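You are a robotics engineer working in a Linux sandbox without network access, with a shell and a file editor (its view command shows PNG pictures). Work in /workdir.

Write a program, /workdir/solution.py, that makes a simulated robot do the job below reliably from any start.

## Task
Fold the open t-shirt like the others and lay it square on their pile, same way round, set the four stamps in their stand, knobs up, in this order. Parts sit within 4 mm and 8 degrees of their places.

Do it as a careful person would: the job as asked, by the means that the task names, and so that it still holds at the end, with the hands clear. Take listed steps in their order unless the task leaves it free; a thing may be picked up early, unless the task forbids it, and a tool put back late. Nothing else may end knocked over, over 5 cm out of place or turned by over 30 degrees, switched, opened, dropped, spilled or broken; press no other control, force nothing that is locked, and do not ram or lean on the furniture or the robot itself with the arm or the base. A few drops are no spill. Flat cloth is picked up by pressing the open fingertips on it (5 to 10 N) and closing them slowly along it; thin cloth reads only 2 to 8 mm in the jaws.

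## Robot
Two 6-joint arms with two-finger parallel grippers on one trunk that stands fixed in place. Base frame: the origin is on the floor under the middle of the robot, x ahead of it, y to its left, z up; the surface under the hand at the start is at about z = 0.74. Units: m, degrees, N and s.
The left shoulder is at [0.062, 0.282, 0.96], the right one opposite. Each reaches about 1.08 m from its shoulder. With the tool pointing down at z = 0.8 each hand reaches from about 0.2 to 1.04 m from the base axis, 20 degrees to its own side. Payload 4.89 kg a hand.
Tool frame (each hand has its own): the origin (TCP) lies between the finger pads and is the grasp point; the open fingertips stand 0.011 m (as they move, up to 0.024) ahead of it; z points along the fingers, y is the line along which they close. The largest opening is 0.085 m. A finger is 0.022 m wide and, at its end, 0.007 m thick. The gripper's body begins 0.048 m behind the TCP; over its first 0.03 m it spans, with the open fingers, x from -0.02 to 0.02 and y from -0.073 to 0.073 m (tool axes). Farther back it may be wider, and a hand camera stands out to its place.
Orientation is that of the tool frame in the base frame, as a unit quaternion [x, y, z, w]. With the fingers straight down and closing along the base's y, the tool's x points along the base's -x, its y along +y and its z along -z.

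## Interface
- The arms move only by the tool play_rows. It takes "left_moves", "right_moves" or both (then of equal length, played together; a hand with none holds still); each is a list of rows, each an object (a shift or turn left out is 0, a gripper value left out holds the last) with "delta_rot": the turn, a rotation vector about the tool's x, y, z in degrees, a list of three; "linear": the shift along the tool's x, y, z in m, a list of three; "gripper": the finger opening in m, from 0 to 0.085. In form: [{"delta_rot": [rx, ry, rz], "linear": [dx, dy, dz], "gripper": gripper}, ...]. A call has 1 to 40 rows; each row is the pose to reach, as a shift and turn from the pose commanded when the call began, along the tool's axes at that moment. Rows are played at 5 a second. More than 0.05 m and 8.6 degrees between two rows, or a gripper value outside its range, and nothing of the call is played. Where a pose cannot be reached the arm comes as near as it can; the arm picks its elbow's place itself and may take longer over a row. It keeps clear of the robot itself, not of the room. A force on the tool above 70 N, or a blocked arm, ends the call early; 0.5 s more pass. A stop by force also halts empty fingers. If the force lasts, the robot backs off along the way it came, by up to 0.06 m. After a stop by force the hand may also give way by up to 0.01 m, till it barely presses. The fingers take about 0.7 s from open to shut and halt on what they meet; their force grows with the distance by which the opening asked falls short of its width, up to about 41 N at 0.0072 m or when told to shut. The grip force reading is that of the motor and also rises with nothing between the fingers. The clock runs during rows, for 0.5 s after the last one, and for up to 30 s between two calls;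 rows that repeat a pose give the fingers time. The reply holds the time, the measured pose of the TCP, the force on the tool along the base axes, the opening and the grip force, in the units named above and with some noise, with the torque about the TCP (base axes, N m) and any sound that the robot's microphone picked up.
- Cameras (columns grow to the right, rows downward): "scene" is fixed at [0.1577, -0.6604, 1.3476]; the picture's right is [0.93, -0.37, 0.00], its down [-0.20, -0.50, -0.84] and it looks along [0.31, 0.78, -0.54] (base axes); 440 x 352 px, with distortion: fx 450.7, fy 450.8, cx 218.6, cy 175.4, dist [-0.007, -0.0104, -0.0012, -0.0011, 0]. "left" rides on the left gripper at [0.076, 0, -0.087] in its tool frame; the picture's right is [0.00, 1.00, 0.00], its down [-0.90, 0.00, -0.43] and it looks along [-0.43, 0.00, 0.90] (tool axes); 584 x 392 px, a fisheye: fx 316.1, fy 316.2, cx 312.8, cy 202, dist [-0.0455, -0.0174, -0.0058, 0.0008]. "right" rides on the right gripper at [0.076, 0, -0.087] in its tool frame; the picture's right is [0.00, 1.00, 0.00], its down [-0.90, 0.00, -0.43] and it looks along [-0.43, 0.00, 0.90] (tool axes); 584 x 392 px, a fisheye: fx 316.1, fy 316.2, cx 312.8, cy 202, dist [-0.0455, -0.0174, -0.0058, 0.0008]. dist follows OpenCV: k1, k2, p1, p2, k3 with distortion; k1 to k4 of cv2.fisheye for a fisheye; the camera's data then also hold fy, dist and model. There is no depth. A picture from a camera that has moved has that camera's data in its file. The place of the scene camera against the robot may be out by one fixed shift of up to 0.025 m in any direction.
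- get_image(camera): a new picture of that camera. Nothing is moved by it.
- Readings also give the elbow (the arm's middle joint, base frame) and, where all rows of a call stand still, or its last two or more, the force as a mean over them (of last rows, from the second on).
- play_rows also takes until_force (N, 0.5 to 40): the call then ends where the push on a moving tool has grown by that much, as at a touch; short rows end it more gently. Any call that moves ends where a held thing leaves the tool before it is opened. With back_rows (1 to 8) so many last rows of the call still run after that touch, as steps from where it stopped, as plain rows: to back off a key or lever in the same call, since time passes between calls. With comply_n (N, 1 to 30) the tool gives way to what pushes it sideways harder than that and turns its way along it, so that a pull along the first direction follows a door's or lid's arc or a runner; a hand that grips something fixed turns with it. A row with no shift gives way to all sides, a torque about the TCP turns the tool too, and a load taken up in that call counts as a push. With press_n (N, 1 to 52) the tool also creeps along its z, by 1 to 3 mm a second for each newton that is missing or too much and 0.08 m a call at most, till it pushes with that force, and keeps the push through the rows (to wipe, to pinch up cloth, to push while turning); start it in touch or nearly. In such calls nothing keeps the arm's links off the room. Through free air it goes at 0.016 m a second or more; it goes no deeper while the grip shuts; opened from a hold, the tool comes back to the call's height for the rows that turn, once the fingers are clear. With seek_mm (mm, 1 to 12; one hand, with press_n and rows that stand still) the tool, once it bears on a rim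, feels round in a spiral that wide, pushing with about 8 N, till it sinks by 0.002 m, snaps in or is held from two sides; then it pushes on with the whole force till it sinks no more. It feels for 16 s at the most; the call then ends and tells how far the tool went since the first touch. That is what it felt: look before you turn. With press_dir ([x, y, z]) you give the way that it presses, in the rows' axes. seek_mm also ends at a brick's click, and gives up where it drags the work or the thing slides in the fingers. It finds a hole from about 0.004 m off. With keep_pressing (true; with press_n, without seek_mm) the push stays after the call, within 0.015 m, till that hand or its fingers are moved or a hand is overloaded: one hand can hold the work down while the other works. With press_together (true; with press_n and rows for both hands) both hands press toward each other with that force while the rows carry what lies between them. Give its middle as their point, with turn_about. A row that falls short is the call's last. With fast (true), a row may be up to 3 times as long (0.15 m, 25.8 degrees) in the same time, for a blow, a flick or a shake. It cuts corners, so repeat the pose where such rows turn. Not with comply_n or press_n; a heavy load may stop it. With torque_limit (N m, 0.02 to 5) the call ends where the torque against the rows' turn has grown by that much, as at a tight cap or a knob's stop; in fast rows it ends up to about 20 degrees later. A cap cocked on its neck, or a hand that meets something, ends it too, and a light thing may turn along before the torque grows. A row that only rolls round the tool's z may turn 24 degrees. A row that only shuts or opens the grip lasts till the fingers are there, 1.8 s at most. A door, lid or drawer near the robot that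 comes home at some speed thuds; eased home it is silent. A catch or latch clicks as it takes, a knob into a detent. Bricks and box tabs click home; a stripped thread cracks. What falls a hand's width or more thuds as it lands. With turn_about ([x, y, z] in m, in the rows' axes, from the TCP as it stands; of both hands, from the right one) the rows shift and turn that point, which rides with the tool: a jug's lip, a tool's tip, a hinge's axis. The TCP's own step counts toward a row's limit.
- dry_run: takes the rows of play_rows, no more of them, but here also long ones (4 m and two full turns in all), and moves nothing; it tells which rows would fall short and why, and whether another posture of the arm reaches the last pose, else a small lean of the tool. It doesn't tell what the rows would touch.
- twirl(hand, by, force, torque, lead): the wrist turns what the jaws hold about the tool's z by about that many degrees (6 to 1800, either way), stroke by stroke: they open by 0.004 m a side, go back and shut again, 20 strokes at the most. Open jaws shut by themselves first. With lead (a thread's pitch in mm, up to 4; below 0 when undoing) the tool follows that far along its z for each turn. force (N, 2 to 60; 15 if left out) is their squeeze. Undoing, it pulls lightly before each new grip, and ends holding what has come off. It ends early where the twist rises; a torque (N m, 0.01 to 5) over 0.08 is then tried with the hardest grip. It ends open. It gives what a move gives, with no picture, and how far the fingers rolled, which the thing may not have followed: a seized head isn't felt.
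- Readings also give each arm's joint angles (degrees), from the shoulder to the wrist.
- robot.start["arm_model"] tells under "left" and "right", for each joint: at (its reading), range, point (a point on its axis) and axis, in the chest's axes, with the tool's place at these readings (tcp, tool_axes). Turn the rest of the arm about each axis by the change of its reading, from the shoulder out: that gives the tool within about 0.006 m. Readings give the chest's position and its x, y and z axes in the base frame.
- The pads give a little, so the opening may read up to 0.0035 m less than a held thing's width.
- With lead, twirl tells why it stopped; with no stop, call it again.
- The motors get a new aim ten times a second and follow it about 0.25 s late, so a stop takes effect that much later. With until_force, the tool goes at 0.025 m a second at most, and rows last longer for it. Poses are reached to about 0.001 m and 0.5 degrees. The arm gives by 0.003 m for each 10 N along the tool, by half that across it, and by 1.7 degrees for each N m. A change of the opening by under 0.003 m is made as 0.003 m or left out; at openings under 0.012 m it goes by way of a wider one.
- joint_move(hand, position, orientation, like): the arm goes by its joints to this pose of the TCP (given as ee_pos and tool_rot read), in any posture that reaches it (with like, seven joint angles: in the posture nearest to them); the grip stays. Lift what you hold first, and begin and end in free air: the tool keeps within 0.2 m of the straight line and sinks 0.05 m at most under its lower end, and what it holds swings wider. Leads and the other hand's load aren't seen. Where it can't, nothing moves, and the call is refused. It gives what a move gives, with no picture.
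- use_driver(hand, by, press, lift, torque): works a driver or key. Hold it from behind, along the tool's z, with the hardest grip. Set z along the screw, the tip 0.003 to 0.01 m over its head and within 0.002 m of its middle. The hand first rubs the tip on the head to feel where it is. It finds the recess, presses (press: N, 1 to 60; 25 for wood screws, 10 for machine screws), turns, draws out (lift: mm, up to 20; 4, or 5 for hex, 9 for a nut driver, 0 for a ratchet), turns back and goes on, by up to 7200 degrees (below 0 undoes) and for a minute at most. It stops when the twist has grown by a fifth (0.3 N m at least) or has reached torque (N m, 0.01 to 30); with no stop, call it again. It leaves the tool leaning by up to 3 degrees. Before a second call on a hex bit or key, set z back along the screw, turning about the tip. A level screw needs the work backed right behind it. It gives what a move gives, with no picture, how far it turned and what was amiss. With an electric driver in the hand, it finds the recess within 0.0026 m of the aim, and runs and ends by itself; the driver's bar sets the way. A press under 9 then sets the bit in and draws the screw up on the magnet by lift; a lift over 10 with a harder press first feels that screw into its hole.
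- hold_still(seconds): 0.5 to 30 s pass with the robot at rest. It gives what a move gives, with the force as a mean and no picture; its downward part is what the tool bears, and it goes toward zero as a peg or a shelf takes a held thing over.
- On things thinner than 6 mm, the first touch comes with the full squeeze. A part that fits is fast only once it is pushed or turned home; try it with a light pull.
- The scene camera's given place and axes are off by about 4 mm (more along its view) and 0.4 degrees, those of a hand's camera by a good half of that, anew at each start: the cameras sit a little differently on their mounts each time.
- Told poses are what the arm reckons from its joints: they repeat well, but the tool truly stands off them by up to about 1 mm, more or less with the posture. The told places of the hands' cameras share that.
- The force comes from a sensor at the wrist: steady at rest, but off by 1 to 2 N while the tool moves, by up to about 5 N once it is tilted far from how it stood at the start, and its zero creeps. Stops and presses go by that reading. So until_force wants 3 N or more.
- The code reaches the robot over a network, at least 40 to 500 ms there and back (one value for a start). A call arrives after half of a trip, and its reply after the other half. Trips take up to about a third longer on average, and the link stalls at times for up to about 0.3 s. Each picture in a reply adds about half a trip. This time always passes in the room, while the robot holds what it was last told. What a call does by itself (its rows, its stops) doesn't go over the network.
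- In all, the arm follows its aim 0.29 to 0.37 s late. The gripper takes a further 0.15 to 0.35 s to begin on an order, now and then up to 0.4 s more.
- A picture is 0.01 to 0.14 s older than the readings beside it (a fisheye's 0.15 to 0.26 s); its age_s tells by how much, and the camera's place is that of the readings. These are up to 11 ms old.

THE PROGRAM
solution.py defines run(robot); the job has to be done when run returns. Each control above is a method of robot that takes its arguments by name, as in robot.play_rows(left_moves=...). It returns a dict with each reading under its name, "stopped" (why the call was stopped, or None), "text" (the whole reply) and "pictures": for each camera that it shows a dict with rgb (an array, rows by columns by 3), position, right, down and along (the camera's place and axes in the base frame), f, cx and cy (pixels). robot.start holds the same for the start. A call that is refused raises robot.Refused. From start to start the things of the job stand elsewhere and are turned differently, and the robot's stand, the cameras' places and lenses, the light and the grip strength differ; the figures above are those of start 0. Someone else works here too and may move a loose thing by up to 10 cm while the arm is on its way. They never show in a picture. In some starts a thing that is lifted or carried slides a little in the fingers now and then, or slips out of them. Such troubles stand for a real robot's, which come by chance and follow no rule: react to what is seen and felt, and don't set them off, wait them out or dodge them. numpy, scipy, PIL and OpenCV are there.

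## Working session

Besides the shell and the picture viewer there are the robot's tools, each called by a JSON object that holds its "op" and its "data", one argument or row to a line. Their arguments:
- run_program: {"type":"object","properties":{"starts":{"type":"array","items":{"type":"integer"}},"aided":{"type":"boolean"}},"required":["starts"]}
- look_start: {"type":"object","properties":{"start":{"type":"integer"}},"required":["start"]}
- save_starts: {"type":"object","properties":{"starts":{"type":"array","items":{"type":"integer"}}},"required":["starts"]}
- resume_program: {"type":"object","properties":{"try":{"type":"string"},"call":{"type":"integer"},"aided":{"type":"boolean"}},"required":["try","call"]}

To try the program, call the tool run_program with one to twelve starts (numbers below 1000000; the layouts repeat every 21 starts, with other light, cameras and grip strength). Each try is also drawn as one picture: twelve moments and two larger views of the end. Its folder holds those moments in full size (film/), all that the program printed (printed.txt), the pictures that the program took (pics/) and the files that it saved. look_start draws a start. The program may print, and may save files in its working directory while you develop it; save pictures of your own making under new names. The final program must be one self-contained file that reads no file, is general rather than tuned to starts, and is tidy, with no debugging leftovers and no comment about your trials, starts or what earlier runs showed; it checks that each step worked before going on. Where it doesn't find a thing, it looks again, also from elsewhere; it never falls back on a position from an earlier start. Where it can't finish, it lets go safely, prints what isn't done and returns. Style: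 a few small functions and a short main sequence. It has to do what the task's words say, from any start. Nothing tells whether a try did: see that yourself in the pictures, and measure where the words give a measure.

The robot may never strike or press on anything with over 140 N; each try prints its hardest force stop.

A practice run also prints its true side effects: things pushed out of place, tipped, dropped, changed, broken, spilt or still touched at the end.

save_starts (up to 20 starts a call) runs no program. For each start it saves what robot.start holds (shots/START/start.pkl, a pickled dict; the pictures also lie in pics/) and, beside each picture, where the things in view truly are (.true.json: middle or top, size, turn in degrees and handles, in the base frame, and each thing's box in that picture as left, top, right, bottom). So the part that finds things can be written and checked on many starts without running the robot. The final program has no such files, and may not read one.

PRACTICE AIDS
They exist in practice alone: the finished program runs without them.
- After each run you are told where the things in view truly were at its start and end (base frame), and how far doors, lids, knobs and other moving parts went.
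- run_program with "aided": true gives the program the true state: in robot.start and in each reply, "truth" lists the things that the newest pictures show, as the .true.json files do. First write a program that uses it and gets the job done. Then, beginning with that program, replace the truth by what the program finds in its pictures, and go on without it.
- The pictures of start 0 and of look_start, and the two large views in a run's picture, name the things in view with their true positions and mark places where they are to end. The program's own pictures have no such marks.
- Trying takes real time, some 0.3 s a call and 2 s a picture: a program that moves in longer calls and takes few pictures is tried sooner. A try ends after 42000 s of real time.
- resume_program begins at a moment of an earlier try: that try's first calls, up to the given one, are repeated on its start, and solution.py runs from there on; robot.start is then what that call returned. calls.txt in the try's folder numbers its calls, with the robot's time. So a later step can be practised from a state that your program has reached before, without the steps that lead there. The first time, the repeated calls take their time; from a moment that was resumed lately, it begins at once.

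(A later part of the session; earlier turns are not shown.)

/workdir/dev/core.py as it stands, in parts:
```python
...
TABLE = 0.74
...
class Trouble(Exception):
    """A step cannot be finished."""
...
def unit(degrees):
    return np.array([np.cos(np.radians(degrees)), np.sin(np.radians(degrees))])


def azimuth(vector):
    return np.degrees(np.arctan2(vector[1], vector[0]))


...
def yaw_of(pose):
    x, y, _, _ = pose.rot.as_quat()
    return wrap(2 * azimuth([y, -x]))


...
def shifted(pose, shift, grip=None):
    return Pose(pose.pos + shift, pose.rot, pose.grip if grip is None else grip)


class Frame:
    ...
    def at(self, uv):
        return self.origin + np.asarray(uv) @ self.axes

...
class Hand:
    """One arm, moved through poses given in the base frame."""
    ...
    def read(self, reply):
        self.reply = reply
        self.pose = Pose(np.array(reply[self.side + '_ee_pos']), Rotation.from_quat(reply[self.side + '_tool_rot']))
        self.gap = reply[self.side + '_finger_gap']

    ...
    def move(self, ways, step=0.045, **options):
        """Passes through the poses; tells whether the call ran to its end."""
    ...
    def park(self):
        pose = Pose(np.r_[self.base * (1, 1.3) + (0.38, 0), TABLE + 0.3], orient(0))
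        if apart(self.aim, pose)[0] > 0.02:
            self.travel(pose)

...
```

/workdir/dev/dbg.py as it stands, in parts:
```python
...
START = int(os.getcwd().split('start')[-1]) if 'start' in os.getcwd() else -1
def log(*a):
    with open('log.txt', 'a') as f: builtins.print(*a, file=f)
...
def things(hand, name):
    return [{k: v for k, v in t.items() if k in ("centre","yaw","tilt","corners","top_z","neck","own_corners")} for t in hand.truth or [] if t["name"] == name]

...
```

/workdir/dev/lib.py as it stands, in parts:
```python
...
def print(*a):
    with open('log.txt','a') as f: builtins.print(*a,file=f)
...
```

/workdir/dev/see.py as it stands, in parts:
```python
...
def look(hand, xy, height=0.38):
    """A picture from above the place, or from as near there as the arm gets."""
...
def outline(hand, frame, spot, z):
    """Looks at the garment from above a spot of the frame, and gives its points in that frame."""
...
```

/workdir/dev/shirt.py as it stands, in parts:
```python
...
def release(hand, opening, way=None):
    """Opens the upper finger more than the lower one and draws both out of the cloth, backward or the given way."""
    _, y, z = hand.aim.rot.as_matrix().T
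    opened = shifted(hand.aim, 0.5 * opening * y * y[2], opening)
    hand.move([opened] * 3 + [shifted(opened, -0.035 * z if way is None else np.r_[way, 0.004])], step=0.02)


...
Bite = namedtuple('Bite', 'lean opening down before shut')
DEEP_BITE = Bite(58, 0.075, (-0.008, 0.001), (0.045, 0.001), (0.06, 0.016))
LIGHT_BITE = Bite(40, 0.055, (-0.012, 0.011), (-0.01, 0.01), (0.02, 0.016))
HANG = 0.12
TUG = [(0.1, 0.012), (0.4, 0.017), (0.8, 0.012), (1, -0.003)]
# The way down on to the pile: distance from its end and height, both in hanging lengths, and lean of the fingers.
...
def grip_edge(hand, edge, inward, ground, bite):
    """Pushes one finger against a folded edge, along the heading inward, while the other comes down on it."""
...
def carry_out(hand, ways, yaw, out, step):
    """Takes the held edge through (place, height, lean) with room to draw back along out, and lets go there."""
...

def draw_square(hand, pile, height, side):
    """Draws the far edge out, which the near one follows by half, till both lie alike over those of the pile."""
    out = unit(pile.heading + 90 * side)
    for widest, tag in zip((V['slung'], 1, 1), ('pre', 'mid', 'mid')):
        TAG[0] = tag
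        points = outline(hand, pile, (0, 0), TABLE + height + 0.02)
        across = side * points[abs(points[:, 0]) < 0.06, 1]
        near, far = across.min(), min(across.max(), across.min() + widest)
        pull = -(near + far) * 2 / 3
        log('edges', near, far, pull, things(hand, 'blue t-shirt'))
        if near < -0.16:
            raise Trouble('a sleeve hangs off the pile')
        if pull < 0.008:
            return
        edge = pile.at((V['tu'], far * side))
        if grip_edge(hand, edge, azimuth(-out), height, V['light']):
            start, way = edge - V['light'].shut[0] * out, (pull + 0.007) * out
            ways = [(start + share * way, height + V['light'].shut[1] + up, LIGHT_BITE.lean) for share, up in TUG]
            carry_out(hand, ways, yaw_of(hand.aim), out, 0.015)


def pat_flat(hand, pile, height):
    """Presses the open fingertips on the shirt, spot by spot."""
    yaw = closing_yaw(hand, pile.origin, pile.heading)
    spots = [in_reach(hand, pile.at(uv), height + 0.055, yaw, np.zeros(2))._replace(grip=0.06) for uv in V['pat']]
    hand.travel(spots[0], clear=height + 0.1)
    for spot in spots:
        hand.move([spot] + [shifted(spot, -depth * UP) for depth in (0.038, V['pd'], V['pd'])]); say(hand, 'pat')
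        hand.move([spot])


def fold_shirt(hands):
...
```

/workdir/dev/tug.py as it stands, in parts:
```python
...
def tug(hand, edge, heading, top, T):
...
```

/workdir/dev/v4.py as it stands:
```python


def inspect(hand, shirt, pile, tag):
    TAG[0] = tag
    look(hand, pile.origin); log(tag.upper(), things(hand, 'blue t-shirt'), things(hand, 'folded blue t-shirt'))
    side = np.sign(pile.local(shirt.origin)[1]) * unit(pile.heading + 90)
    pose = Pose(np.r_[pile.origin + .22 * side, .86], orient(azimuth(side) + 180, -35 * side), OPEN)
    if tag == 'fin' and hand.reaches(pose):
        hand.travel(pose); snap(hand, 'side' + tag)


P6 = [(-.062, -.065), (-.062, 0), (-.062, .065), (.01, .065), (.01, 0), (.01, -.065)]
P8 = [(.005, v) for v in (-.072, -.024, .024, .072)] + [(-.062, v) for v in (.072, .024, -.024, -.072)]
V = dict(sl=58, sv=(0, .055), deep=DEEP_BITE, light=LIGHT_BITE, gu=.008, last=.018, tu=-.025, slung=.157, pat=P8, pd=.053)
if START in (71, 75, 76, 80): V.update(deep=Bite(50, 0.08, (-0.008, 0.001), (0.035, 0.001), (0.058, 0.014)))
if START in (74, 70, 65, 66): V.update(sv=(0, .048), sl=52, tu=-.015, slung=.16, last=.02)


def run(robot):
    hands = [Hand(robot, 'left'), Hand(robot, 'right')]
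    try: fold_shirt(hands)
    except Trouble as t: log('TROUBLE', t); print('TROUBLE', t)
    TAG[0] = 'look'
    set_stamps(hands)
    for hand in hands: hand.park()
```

View /workdir/out/a.png

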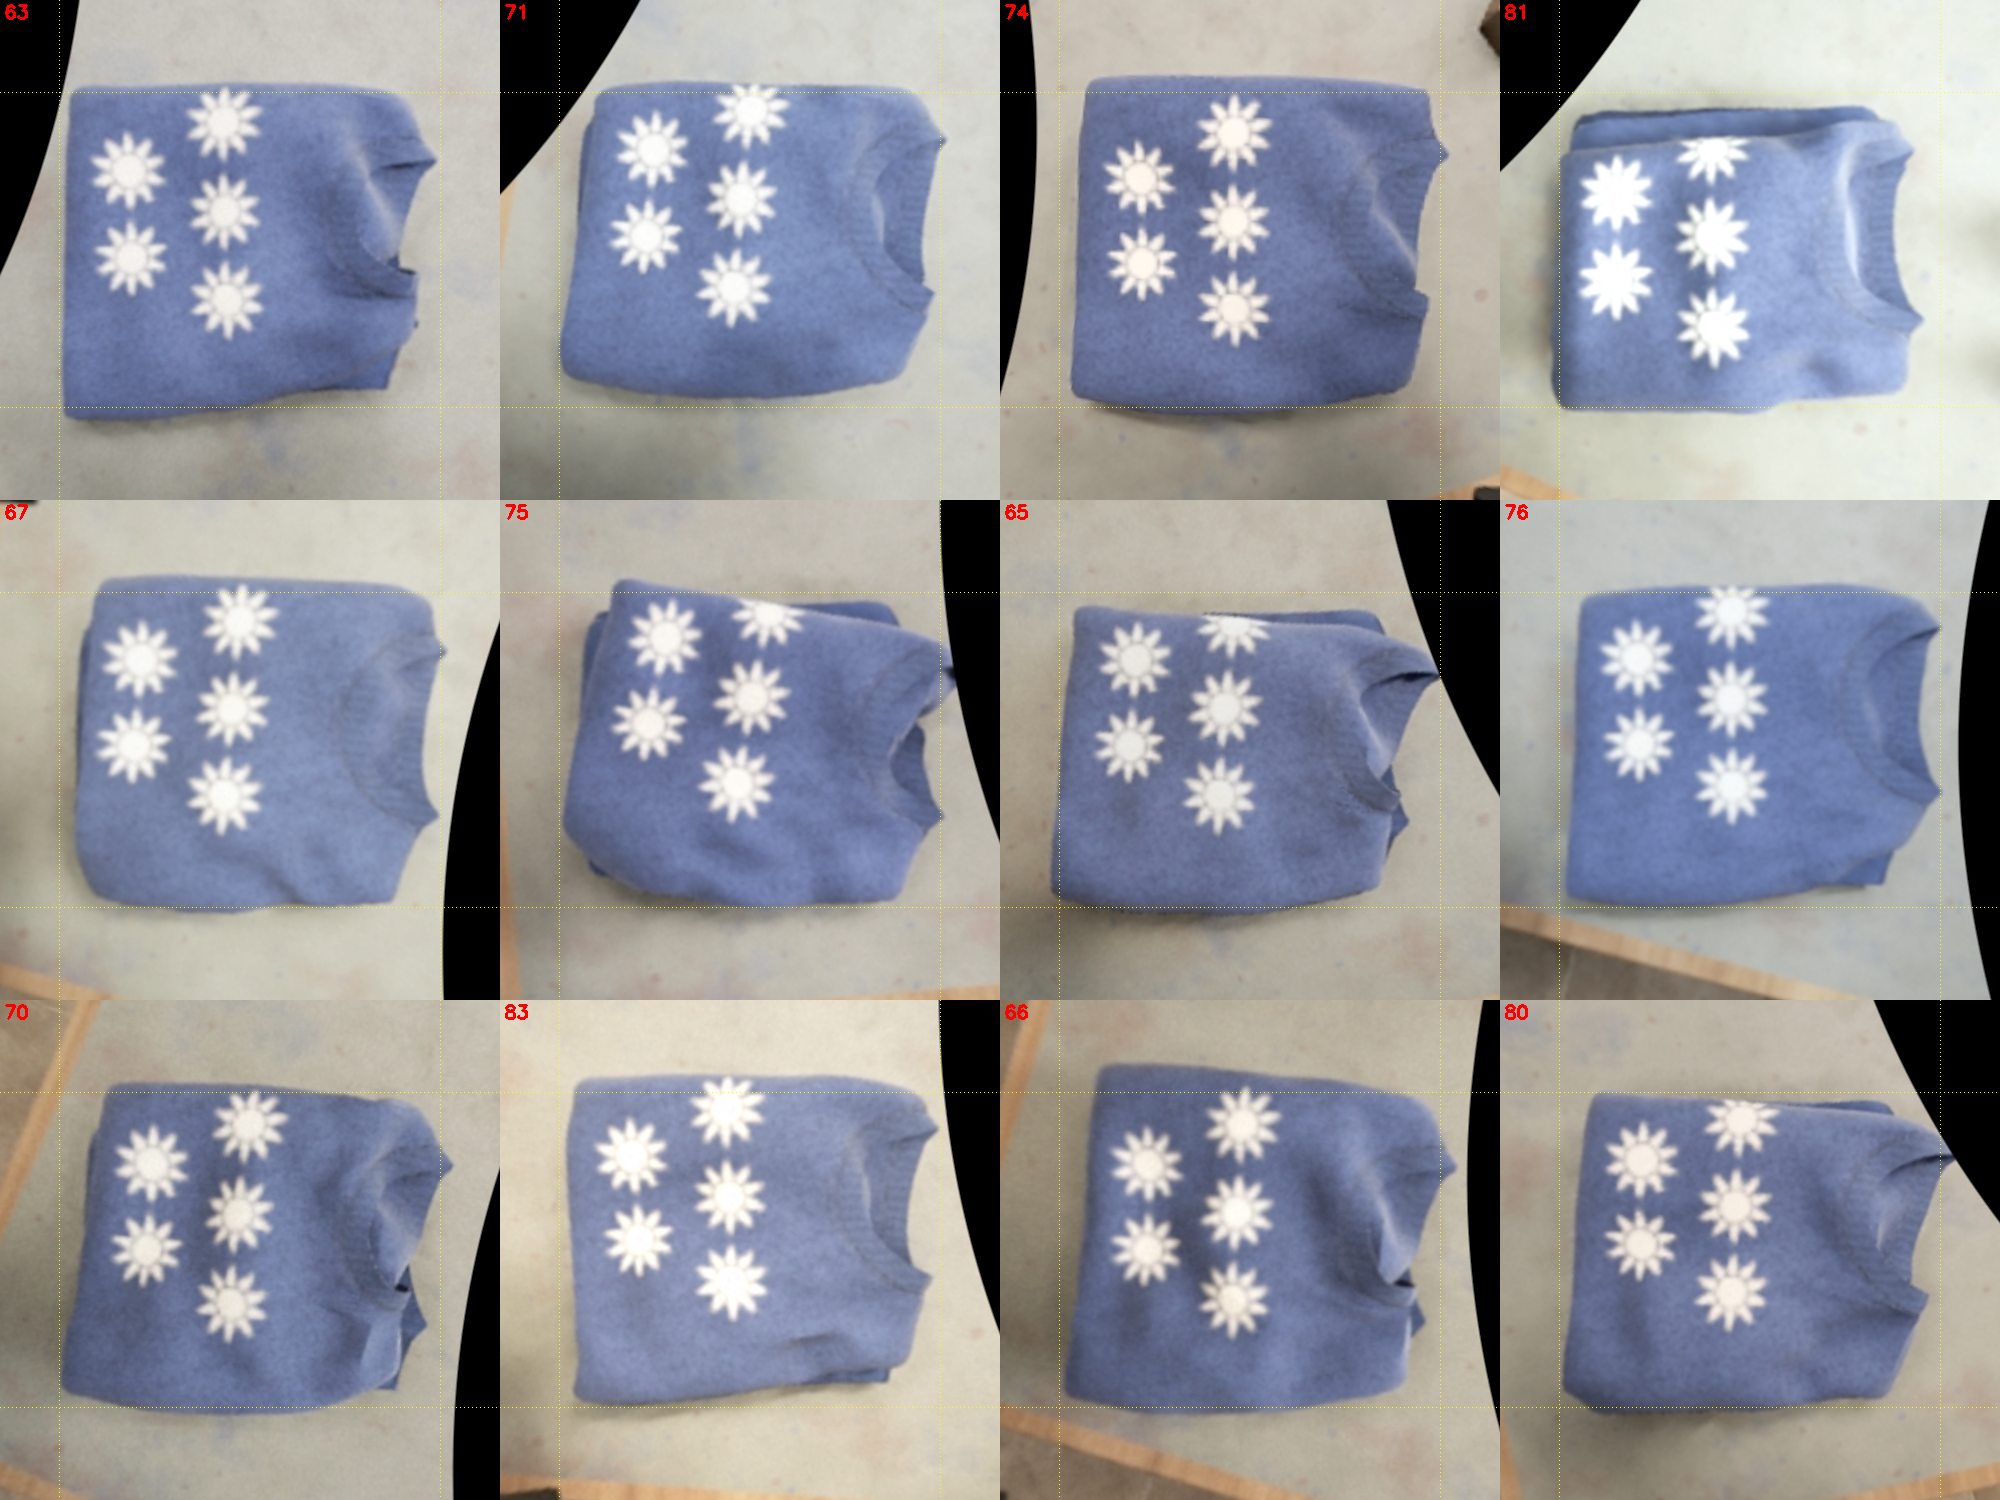

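View /workdir/out/b.png

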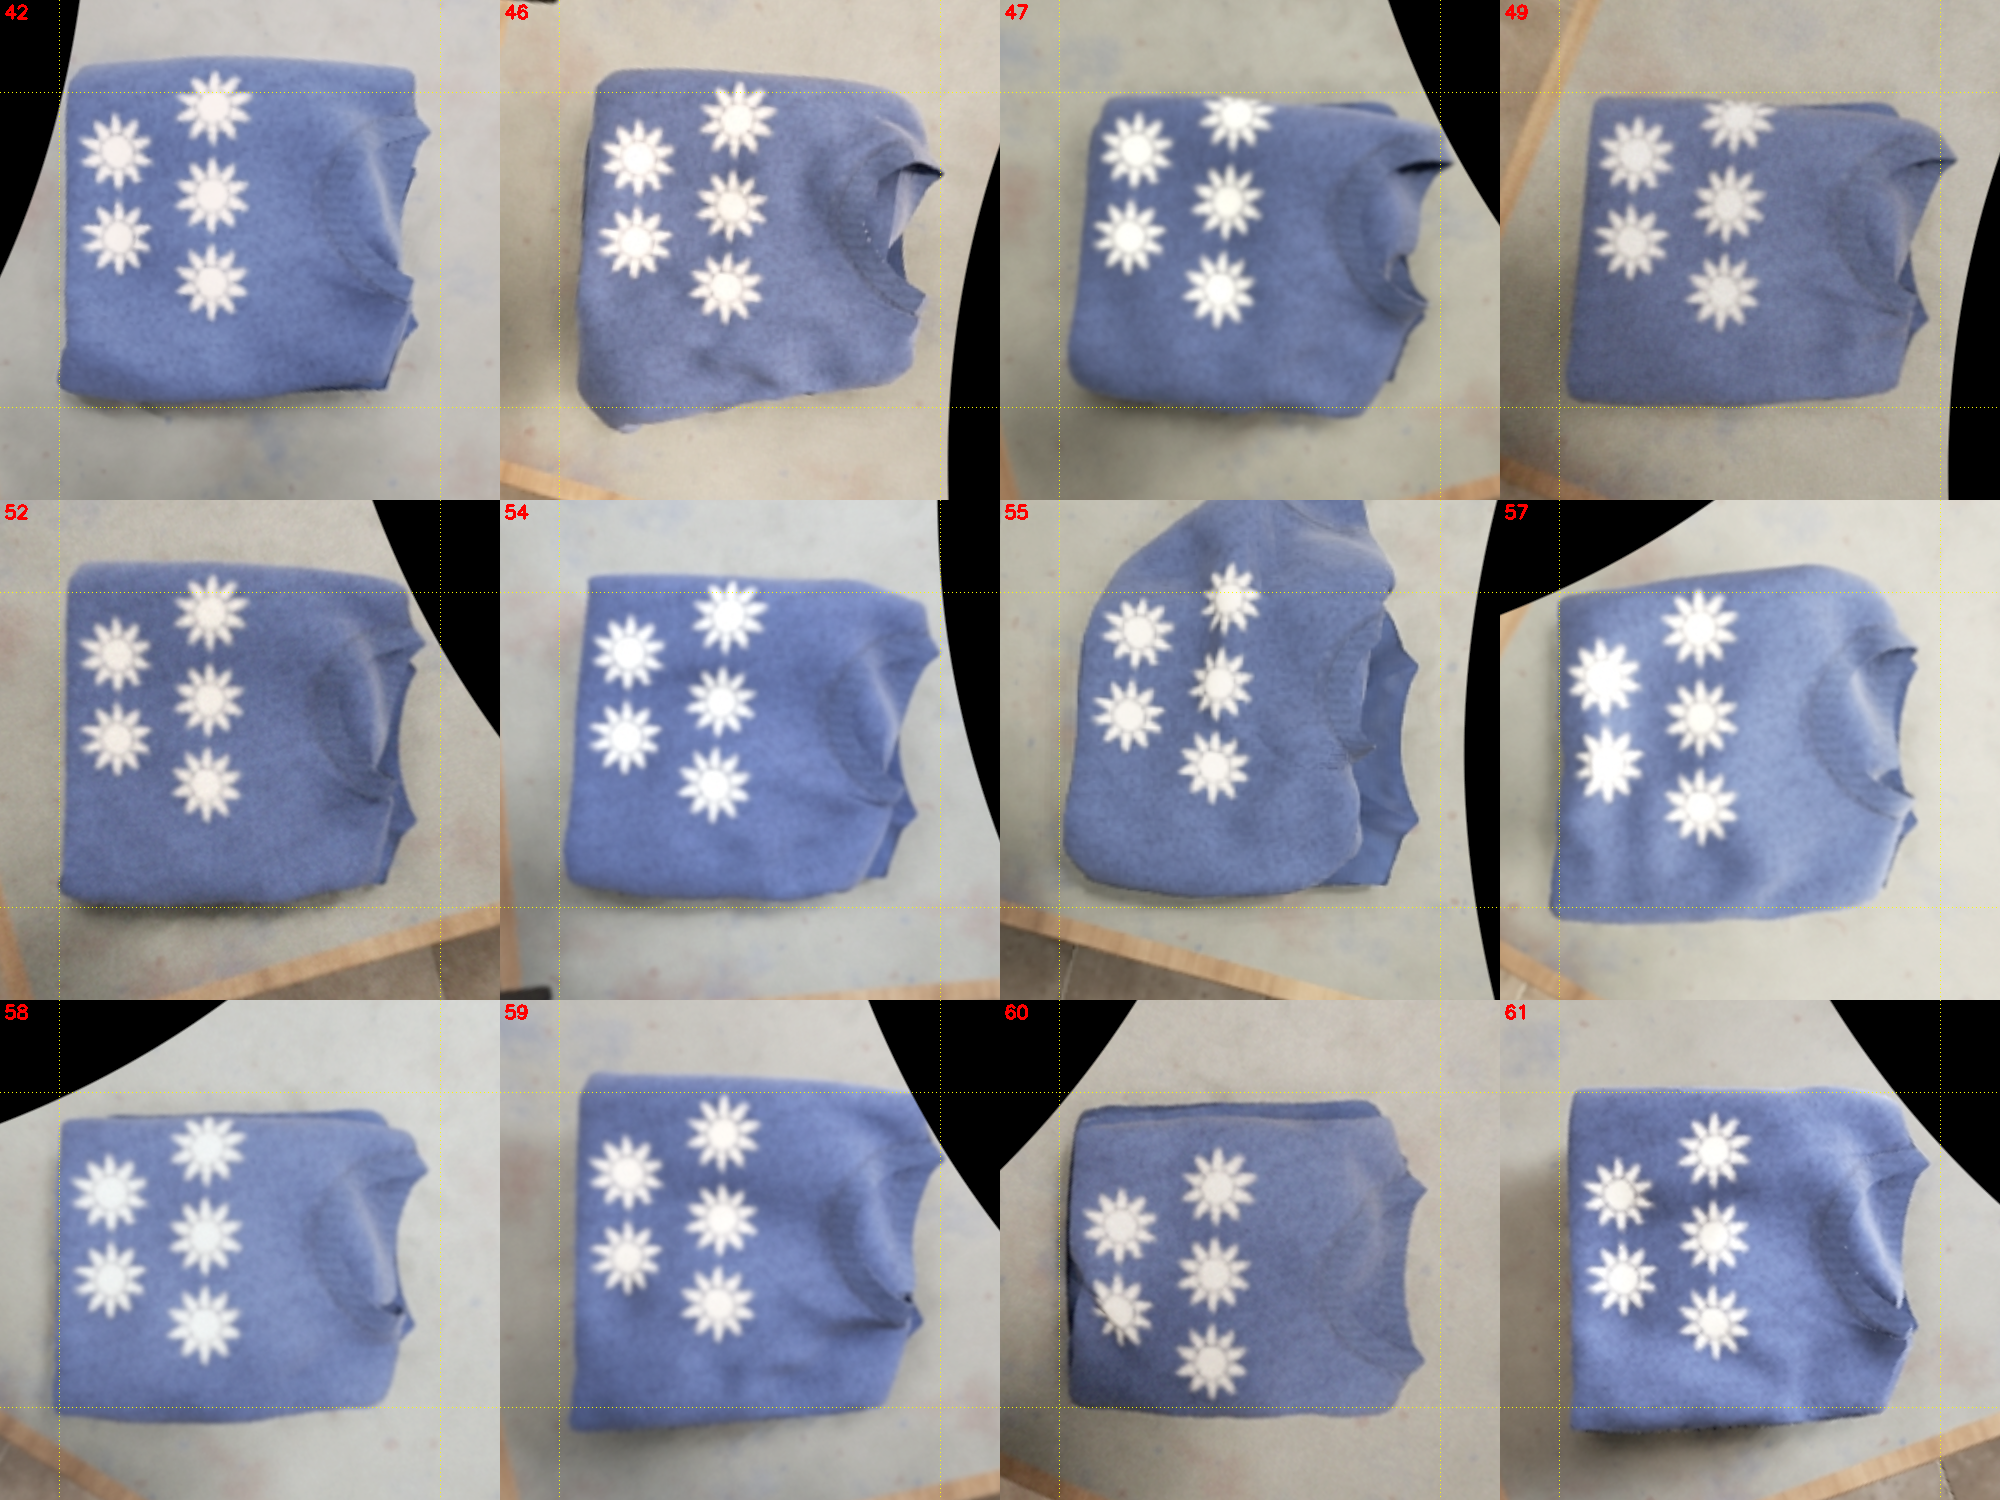

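```bash
cd /workdir; S="63 71 74 81 67 75 65 76 70 83 66 80"; TAGS=pre PER=4 RES=.0006 python3 dev/st3.py 027 $S; cp out/m.png out/a.png; TAGS=grip0,hang PER=4 RES=.0012 python3 dev/st3.py 027 $S; cp out/m.png out/b.png; grep -h -E "^(extent|fold grip|  reach)" runs/027_start{63,71,74,81,67,75,65,76,70,83,66,80}/log.txt | cut -c1-150 | grep -v reach | head -60
```

```text
extent [-0.026 -0.082] [0.214 0.096] [0.103 0.09 ]
fold grip t 118.7 p [0.5956, -0.1978, 0.7747] F [-0.2, 2.7, 3.0] gap 0.0084 gf 33.2 None
fold grip t 143.8 p [0.4319, -0.6599, 0.8194] F [0.1, -2.4, -0.2] gap 0.0081 gf 29.7 None
extent [-0.026 -0.074] [0.21  0.098] [0.1   0.098]
fold grip t 109.6 p [0.5895, -0.1841, 0.7754] F [0.6, 0.0, 2.2] gap 0.0088 gf 39.1 None
fold grip t 133.1 p [0.4162, -0.6443, 0.8208] F [-0.6, 0.1, 1.0] gap 0.008 gf 37.0 None
extent [-0.022 -0.078] [0.212 0.092] [0.103 0.088]
fold grip t 107.9 p [0.5969, -0.1979, 0.7747] F [0.8, -0.2, -0.2] gap 0.0052 gf 26.6 None
fold grip t 129.9 p [0.4956, -0.6687, 0.8208] F [0.4, 1.0, 2.0] gap 0.0084 gf 2.9 None
fold grip t 146.0 p [0.4819, -0.7124, 0.8203] F [0.2, 1.3, 1.4] gap 0.0072 gf 2.8 None
extent [-0.018 -0.076] [0.208 0.082] [0.101 0.082]
fold grip t 111.3 p [0.8922, -0.2146, 0.7795] F [0.2, -0.4, 1.4] gap 0.0108 gf 38.3 None
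extent [-0.024 -0.082] [0.206 0.098] [0.1   0.096]
fold grip t 138.0 p [0.6611, 0.038, 0.7757] F [-4.1, -2.7, 3.4] gap 0.0076 gf 23.5 None
fold grip t 164.0 p [0.7869, 0.5407, 0.8215] F [0.8, 0.6, 0.5] gap 0.0079 gf 14.8 None
extent [-0.022 -0.08 ] [0.214 0.094] [0.104 0.094]
fold grip t 143.9 p [0.6532, 0.0375, 0.7752] F [0.2, 2.7, 1.1] gap 0.0076 gf 27.2 None
fold grip t 180.3 p [0.8352, 0.5396, 0.8202] F [-0.8, -0.1, 1.8] gap 0.0043 gf 45.0 None
extent [-0.024 -0.076] [0.208 0.098] [0.099 0.094]
fold grip t 128.5 p [0.6618, 0.0875, 0.7751] F [-2.5, -5.2, 5.3] gap 0.008 gf 20.9 None
fold grip t 161.5 p [0.769, 0.5665, 0.8199] F [0.3, 3.4, 1.4] gap 0.0077 gf 27.1 None
extent [-0.022 -0.078] [0.208 0.096] [0.099 0.096]
fold grip t 116.6 p [0.662, 0.0876, 0.7748] F [-1.3, -3.7, 0.5] gap 0.0079 gf 35.8 None
fold grip t 140.1 p [0.7248, 0.6389, 0.8203] F [0.6, 2.6, 2.7] gap 0.0083 gf 10.9 None
extent [-0.022 -0.082] [0.212 0.092] [0.102 0.092]
fold grip t 108.9 p [0.6561, 0.1427, 0.7748] F [1.6, -2.1, -3.5] gap 0.0088 gf 40.8 None
fold grip t 131.2 p [0.8086, 0.6282, 0.8205] F [0.0, -0.2, 2.1] gap 0.0088 gf 15.4 None
extent [-0.02 -0.08] [0.21  0.092] [0.102 0.09 ]
fold grip t 106.8 p [0.6545, 0.1422, 0.7748] F [0.4, 0.6, 1.9] gap 0.0079 gf 22.6 None
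fold grip t 128.4 p [0.77, 0.6566, 0.8206] F [-1.1, 1.9, 1.3] gap 0.0079 gf 31.7 None
extent [-0.022 -0.082] [0.212 0.096] [0.101 0.094]
fold grip t 145.1 p [0.6571, 0.1897, 0.7745] F [-1.0, -0.9, -3.6] gap 0.0084 gf 17.2 None
fold grip t 178.5 p [0.7965, 0.7222, 0.8205] F [0.3, -0.4, 3.1] gap 0.0087 gf 17.2 None
extent [-0.022 -0.078] [0.212 0.096] [0.102 0.094]
fold grip t 113.4 p [0.6543, 0.1878, 0.7747] F [-0.1, -2.4, 3.1] gap 0.0081 gf 33.6 None
fold grip t 143.0 p [0.8103, 0.6738, 0.8214] F [0.1, 0.8, 1.8] gap 0.0087 gf 42.5 None
```

View /workdir/out/a.png

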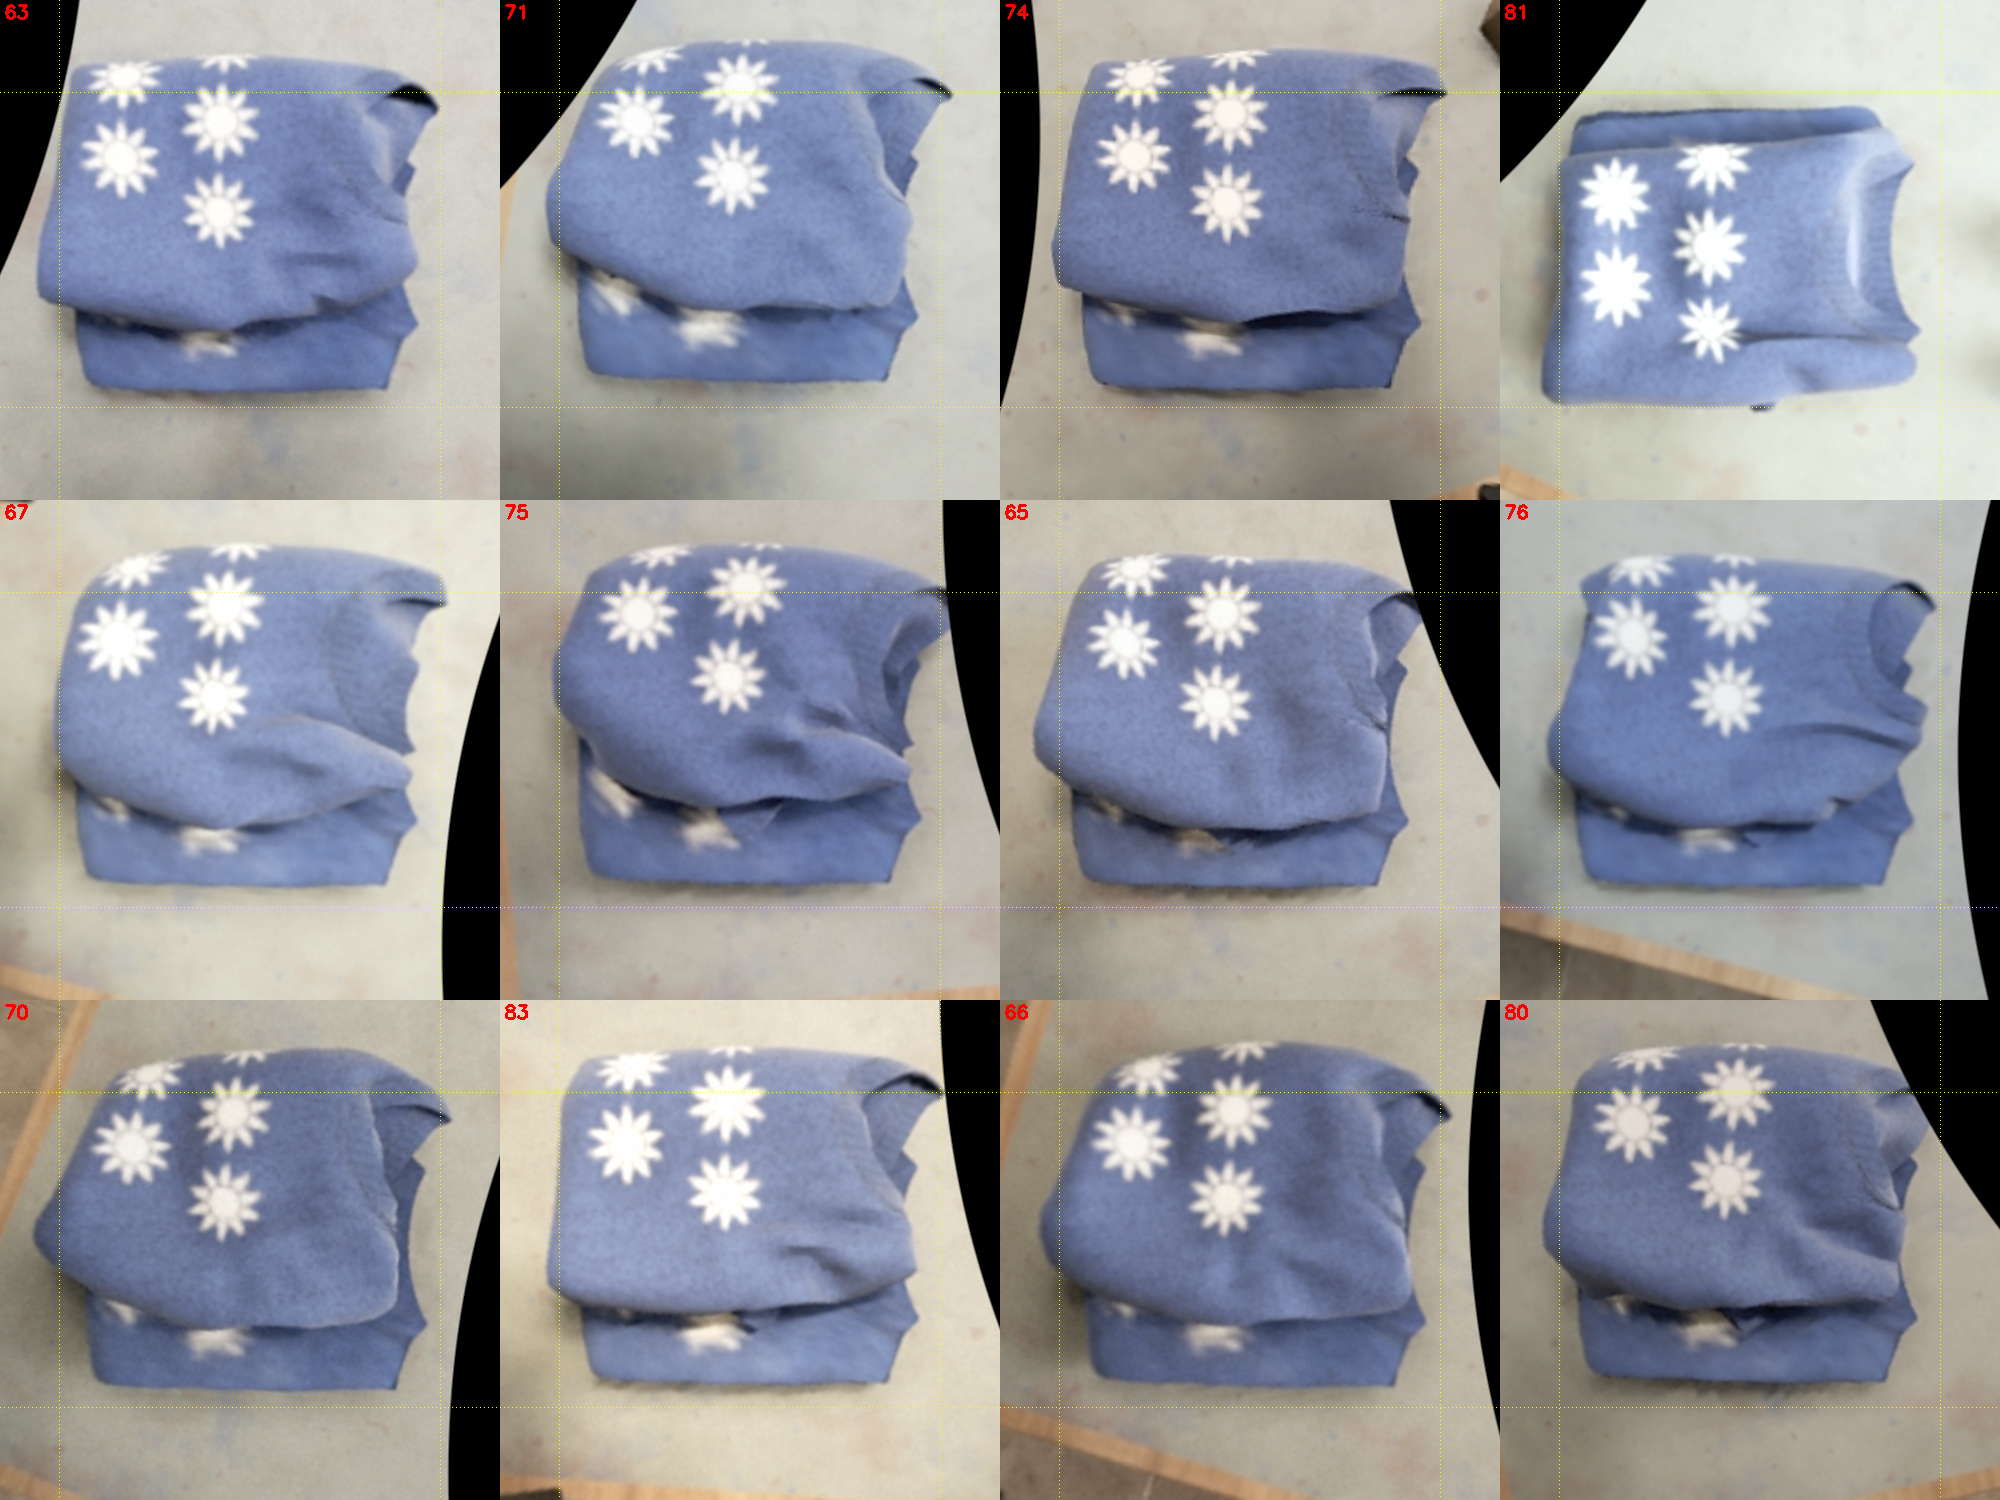

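View /workdir/out/b.png

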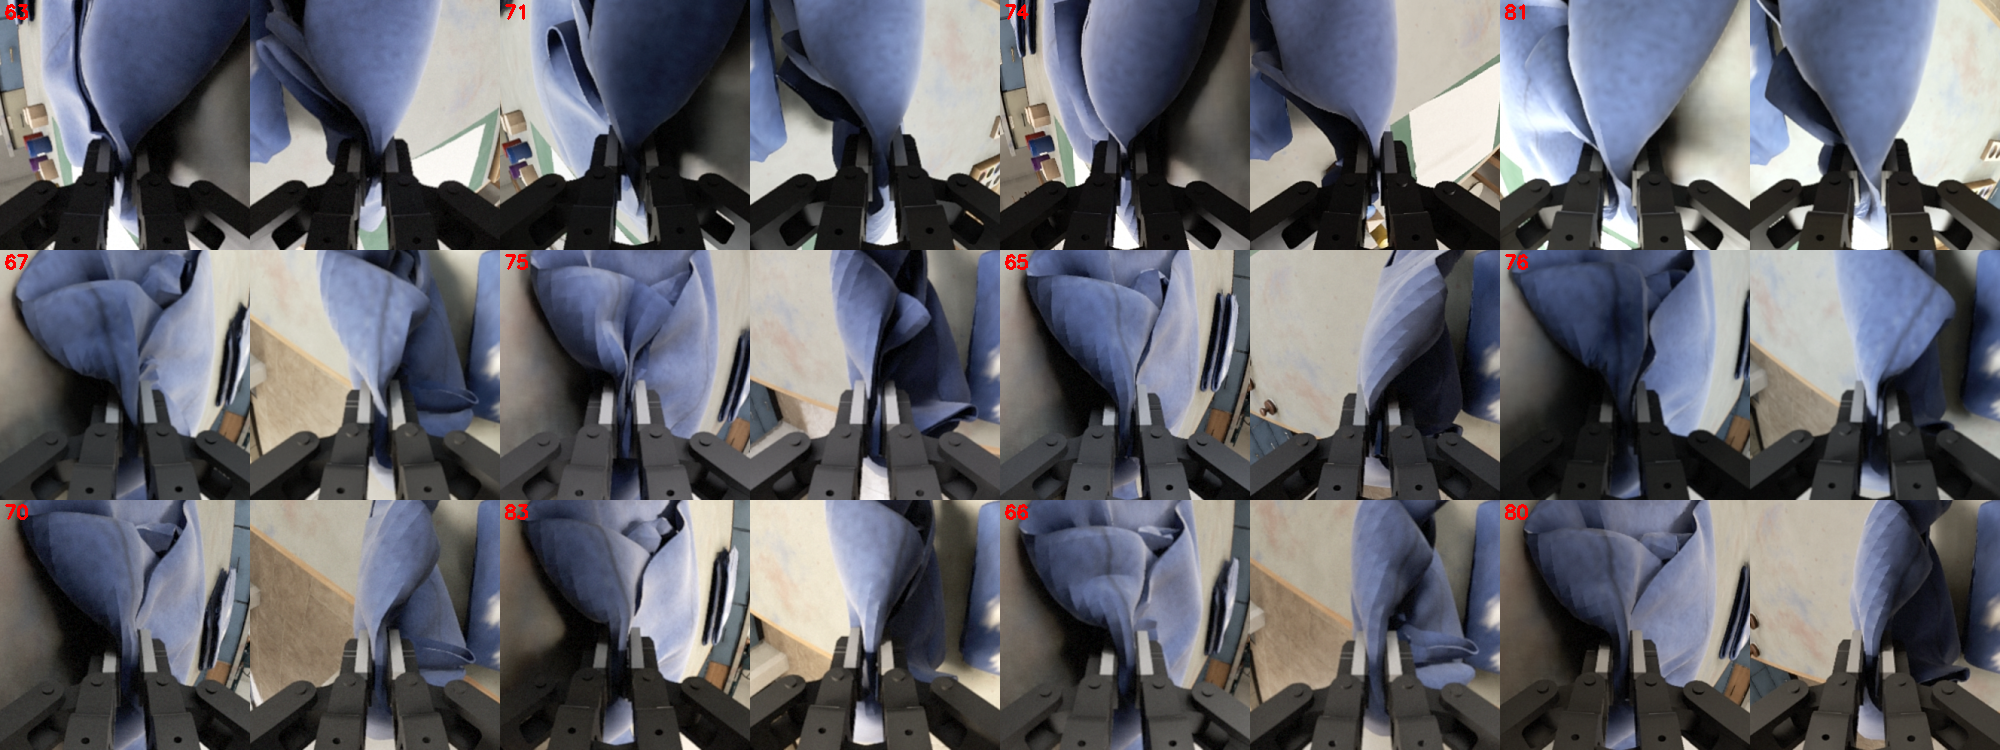

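```bash
cd /workdir; nproc; grep -n -E "reach|laid|fold grip|SHORT|^pile|^SHIRT" runs/027_start81/log.txt | cut -c1-170 | head -50; echo; grep -h -E "reach" runs/027_start{63,71,74,67,75,65,76,70,83,66,80}/log.txt | cut -c1-150 | head -40; grep -h ^pat runs/027_start63/log.txt | cut -c1-120
```

```text
2
2:SHIRT [ 0.7935 -0.2555] 3.0
6:  reach [ 0.7495 -0.2578] 93 [-54.9246  -2.8785] [-40.3232   0.5564]
7:  reach [ 0.8348 -0.2533] 93 [-59.9178  -3.1402] [-15.2943   1.5842]
8:  reach [ 0.9031 -0.2498] 93 [-59.9178  -3.1402] [-10.3545   2.3884]
9:  reach [ 0.9373 -0.248 ] 93 [-54.9246  -2.8785] [-2.9296  3.3716]
18:  reach [ 0.8855 -0.1956] -27 [  3.0355 -57.9205] [  7.8604 -56.6089]
22:SHORT 0.0366 0.2 [ 0.8254 -0.6415  0.768 ] t: 96.6 right joints allow a turn about the tool's z of: [180.0, -160.0] stopped in row 3 (right hand): the force on the too
24:pile [ 0.8254 -0.6415] 24.5 0.04167999999999994 [{'centre': [0.834, -0.637, 0.771], 'yaw': -66.0, 'tilt': 0}, {'centre': [0.831, -0.636, 0.75], 'yaw': -68.0, 'tilt': 0
26:  reach [ 0.8894 -0.1563] 3 [  3.0355 -57.9205] [  1.7271 -32.9548]
27:fold grip t 111.3 p [0.8922, -0.2146, 0.7795] F [0.2, -0.4, 1.4] gap 0.0108 gf 38.3 None
28:  reach [ 0.8292 -0.6305] 24 [-20.7347  45.4981] [-12.4408  27.2988]
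29:  reach [ 0.8476 -0.6709] 24 [-24.8816  54.5977] [-8.2939 18.1992]
30:  reach [ 0.8601 -0.6982] 24 [-24.8816  54.5977] [-6.2204 13.6494]
31:  reach [ 0.8651 -0.7091] 24 [-24.8816  54.5977] [-6.2204 13.6494]
32:laid t 123.8 p [0.844, -0.6584, 0.8213] F [-0.5, 2.3, 10.4] gap 0.0104 gf 36.1 None
96:SHORT 0.0026 0.4 [0.8638 0.2329 0.7897] t: 323.6 left joints allow a turn about the tool's z of: [160.0, -180.0] stopped in row 1 (left hand): the force on the tool ch

  reach [0.9553 0.1056] 272 [0. 0.] [  0.8724 -19.981 ]
  reach [0.9593 0.1058] 272 [0. 0.] [  0.8724 -19.981 ]
  reach [ 0.6623 -0.0153] 2 [-2.5299 57.9448] [-2.3118 52.9496]
  reach [0.9497 0.1073] 273 [0. 0.] [  0.785  -14.9794]
  reach [0.9573 0.1546] 272 [0. 0.] [ 0.4362 -9.9905]
  reach [ 0.9243 -0.083 ] 21 [0. 0.] [4.6584 1.8163]
  reach [0.9542 0.1589] 273 [0. 0.] [ 0.2617 -4.9931]
  reach [0.8805 0.0026] 27 [0. 0.] [4.445  2.2895]
  reach [0.8658 0.0426] 30 [0. 0.] [4.3361 2.4896]
  reach [0.7784 0.683 ] -13 [-13.4971 -58.4622] [-10.1228 -43.8467]
  reach [0.7851 0.7122] -13 [-13.4971 -58.4622] [ -8.998  -38.9748]
  reach [0.7878 0.7239] -13 [-13.4971 -58.4622] [ -8.998  -38.9748]
  reach [0.8143 0.6921] -13 [ -8.998  -38.9748] [ -7.8733 -34.103 ]
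  reach [0.8219 0.725 ] -13 [ -8.998  -38.9748] [ -6.7485 -29.2311]
  reach [0.8258 0.7416] -13 [ -8.998  -38.9748] [ -5.6238 -24.3593]
  reach [0.8309 0.7639] -13 [ -8.998  -38.9748] [ -4.499  -19.4874]
  reach [0.8335 0.775 ] -13 [ -8.998  -38.9748] [ -4.499  -19.4874]
  reach [ 0.9461 -0.0722] 21 [0. 0.] [9.3084 3.6542]
pat t 159.8 p [0.4559, -0.6948, 0.8091] F [-1.5, -0.2, 11.0] gap 0.0615 gf 3.5 None
pat t 162.8 p [0.4627, -0.6467, 0.8095] F [-0.7, -0.3, 10.6] gap 0.0612 gf 2.4 None
pat t 165.9 p [0.4693, -0.5997, 0.8082] F [-0.7, 0.1, 7.0] gap 0.0609 gf 1.7 None
pat t 169.0 p [0.4748, -0.5525, 0.8096] F [-2.0, -0.6, 11.4] gap 0.0615 gf 3.8 None
pat t 172.0 p [0.4099, -0.5436, 0.8097] F [0.8, -0.8, 11.8] gap 0.0612 gf 3.5 None
pat t 175.1 p [0.403, -0.5913, 0.8082] F [-0.7, -1.3, 6.3] gap 0.0609 gf 1.3 None
pat t 178.2 p [0.3971, -0.6391, 0.809] F [0.6, 0.5, 8.5] gap 0.0612 gf 2.4 None
pat t 181.2 p [0.3908, -0.6872, 0.8094] F [0.4, 0.3, 9.5] gap 0.0615 gf 3.3 None
```

```bash
cd /workdir; python3 - <<'E'
s=open('dev/shirt.py').read()
s=s.replace('''    hand.move([opened] * 3 + [shifted(opened, -0.035 * z if way is None else np.r_[way, 0.004])], step=0.02)''',
'''    retreat = -0.035 * z if way is None else np.r_[way, max(0.004, 0.07 * (-z[2] - 0.5))]
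    hand.move([opened] * 3 + [shifted(opened, retreat)], step=0.02)''')
s=s.replace("TUG = [(0.1, 0.012), (0.4, 0.017), (0.8, 0.012), (1, -0.003)]","TUG = [(0.1, 0.012, 42), (0.4, 0.017, 48), (0.8, 0.012, 54), (1, -0.003, 56)]")
a=s.index('def draw_square'); b=s.index('def pat_flat')
s=s[:a]+'''def tug(hand, pile, height, side, edge, pull):
    """Takes the far edge at this place of the pile and draws it on by pull."""
    out, bite = unit(pile.heading + 90 * side), V['light']
    edge, pull = np.multiply(edge, (1, side)), np.multiply(np.add(pull, (0, V['over'])), (1, side))
    if grip_edge(hand, pile.at(edge), azimuth(-out), height, bite):
        ways = [(pile.at(edge + share * pull) - bite.shut[0] * out, height + bite.shut[1] + up, lean) for share, up, lean in TUG]
        carry_out(hand, ways, yaw_of(hand.aim), out, 0.015)


def draw_square(hand, pile, height, side):
    """Draws the far edge out, which the near one follows by half, till both lie alike over those of the pile."""
    for widest, tag in zip((V['slung'], 1, 1), ('pre', 'mid', 'mid')):
        TAG[0] = tag
        points = outline(hand, pile, (0, 0), TABLE + height + 0.02)
        across = side * points[abs(points[:, 0]) < 0.06, 1]
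        near, far = across.min(), min(across.max(), across.min() + widest)
        pull = -(near + far) * 2 / 3
        log('edges', near, far, pull, things(hand, 'blue t-shirt'))
        if near < -0.17:
            raise Trouble('a sleeve hangs off the pile')
        if pull < 0.008:
            return
        inset = 0.006 * (tag == 'pre')
        tug(hand, pile, height, side, (V['tu'], far - inset), (0.004, pull + inset))
        if V['second'] and tag == 'pre':
            TAG[0] = 'one'; look(hand, pile.origin)
            tug(hand, pile, height, side, (0.058, far + pull - 0.025), (0.008, 0.02))


'''+s[b:]
open('dev/shirt.py','w').write(s)
v=open('dev/v4.py').read()
a=v.index("V = dict(")
v=v[:a]+'''PINCHY = Bite(25, 0.065, (-0.012, 0.011), (-0.008, 0.01), (0.008, 0.014))
V = dict(sl=58, sv=(.035, .03), deep=DEEP_BITE, light=LIGHT_BITE, over=.005, gu=.008, last=.008, tu=-.04, slung=.148, pat=P8, pd=.053, second=False)
if START in (92, 86, 102, 99, 89, 93): V.update(light=PINCHY, over=-.005)
if START in (95, 85, 94, 99, 89, 93): V.update(second=True, tu=-.05)
if START in (99, 89, 93): V.update(sv=(.015, .045), last=.013, slung=.153)


def run(robot):
    hands = [Hand(robot, 'left'), Hand(robot, 'right')]
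    try: fold_shirt(hands)
    except Trouble as t: log('TROUBLE', t); print('TROUBLE', t)
    for hand in hands: hand.park()
'''
open('dev/v5.py','w').write(v)
E
cp dev/shirt.py dev/shirt_028.py; bash dev/mk.sh core.py see.py shirt.py stamps.py dbg.py v5.py tail.py; cat dev/t8.py; python3 dev/t8.py 3 | tail -5
```

```text
# offline smoke test of the shirt code against a stub robot that replays one picture
import pickle,os,sys,json
D='/tmp/x_start'+(sys.argv+['3'])[1]; os.makedirs(D,exist_ok=True); os.chdir(D); open('log.txt','w')
exec(open('/workdir/solution.py').read())
class Stub:
    def __init__(s):
        s.start=pickle.load(open('/workdir/shots/3/start.pkl','rb')); s.r=dict(s.start); s.r['stopped']=None; s.r['t']=0
    def play_rows(s,**k):
        for h in ('left','right'):
            if h+'_moves' in k:
                row=k[h+'_moves'][-1]; R=Rotation.from_quat(s.r[h+'_tool_rot'])
                s.r[h+'_ee_pos']=list(np.array(s.r[h+'_ee_pos'])+R.apply(row['linear'])); s.r[h+'_tool_rot']=list((R*Rotation.from_rotvec(row['delta_rot'],degrees=True)).as_quat()); s.r[h+'_finger_gap']=.004; s.r[h+'_ee_pos']=[round(float(x),4) for x in s.r[h+'_ee_pos']]
        return dict(s.r)
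    def dry_run(s,**k): return {'text':'ok'}
    def get_image(s,camera):
        if s.r[camera+'_ee_pos'][1]>.52: c=pickle.load(open('/workdir/runs/007_start17/snap01_pile.pkl','rb'))[0]
        else: c=s.start['pictures']['left']
        return {'pictures':{camera:c},'truth':[dict(name='folded blue t-shirt',centre=[.78,.65,.77],yaw=80)]}
fold_in_half=lambda *a:0; TRIES=1
_fs=fold_side
def fold_side(*a):
    try: _fs(*a)
    except Trouble: pass
set_stamps=lambda *a:0
run(Stub()); print(open('log.txt').read()[-4500:])
pat t 0 p [0.8187, 0.6096, 0.77] F [0.0, 0.0, 0.0] gap 0.004 gf 0.1 None
pat t 0 p [0.8299, 0.6563, 0.77] F [0.0, 0.0, 0.0] gap 0.004 gf 0.1 None
pat t 0 p [0.8411, 0.703, 0.77] F [0.0, 0.0, 0.0] gap 0.004 gf 0.1 None
FIN [] [{'centre': [0.78, 0.65, 0.77], 'yaw': 80}]
```

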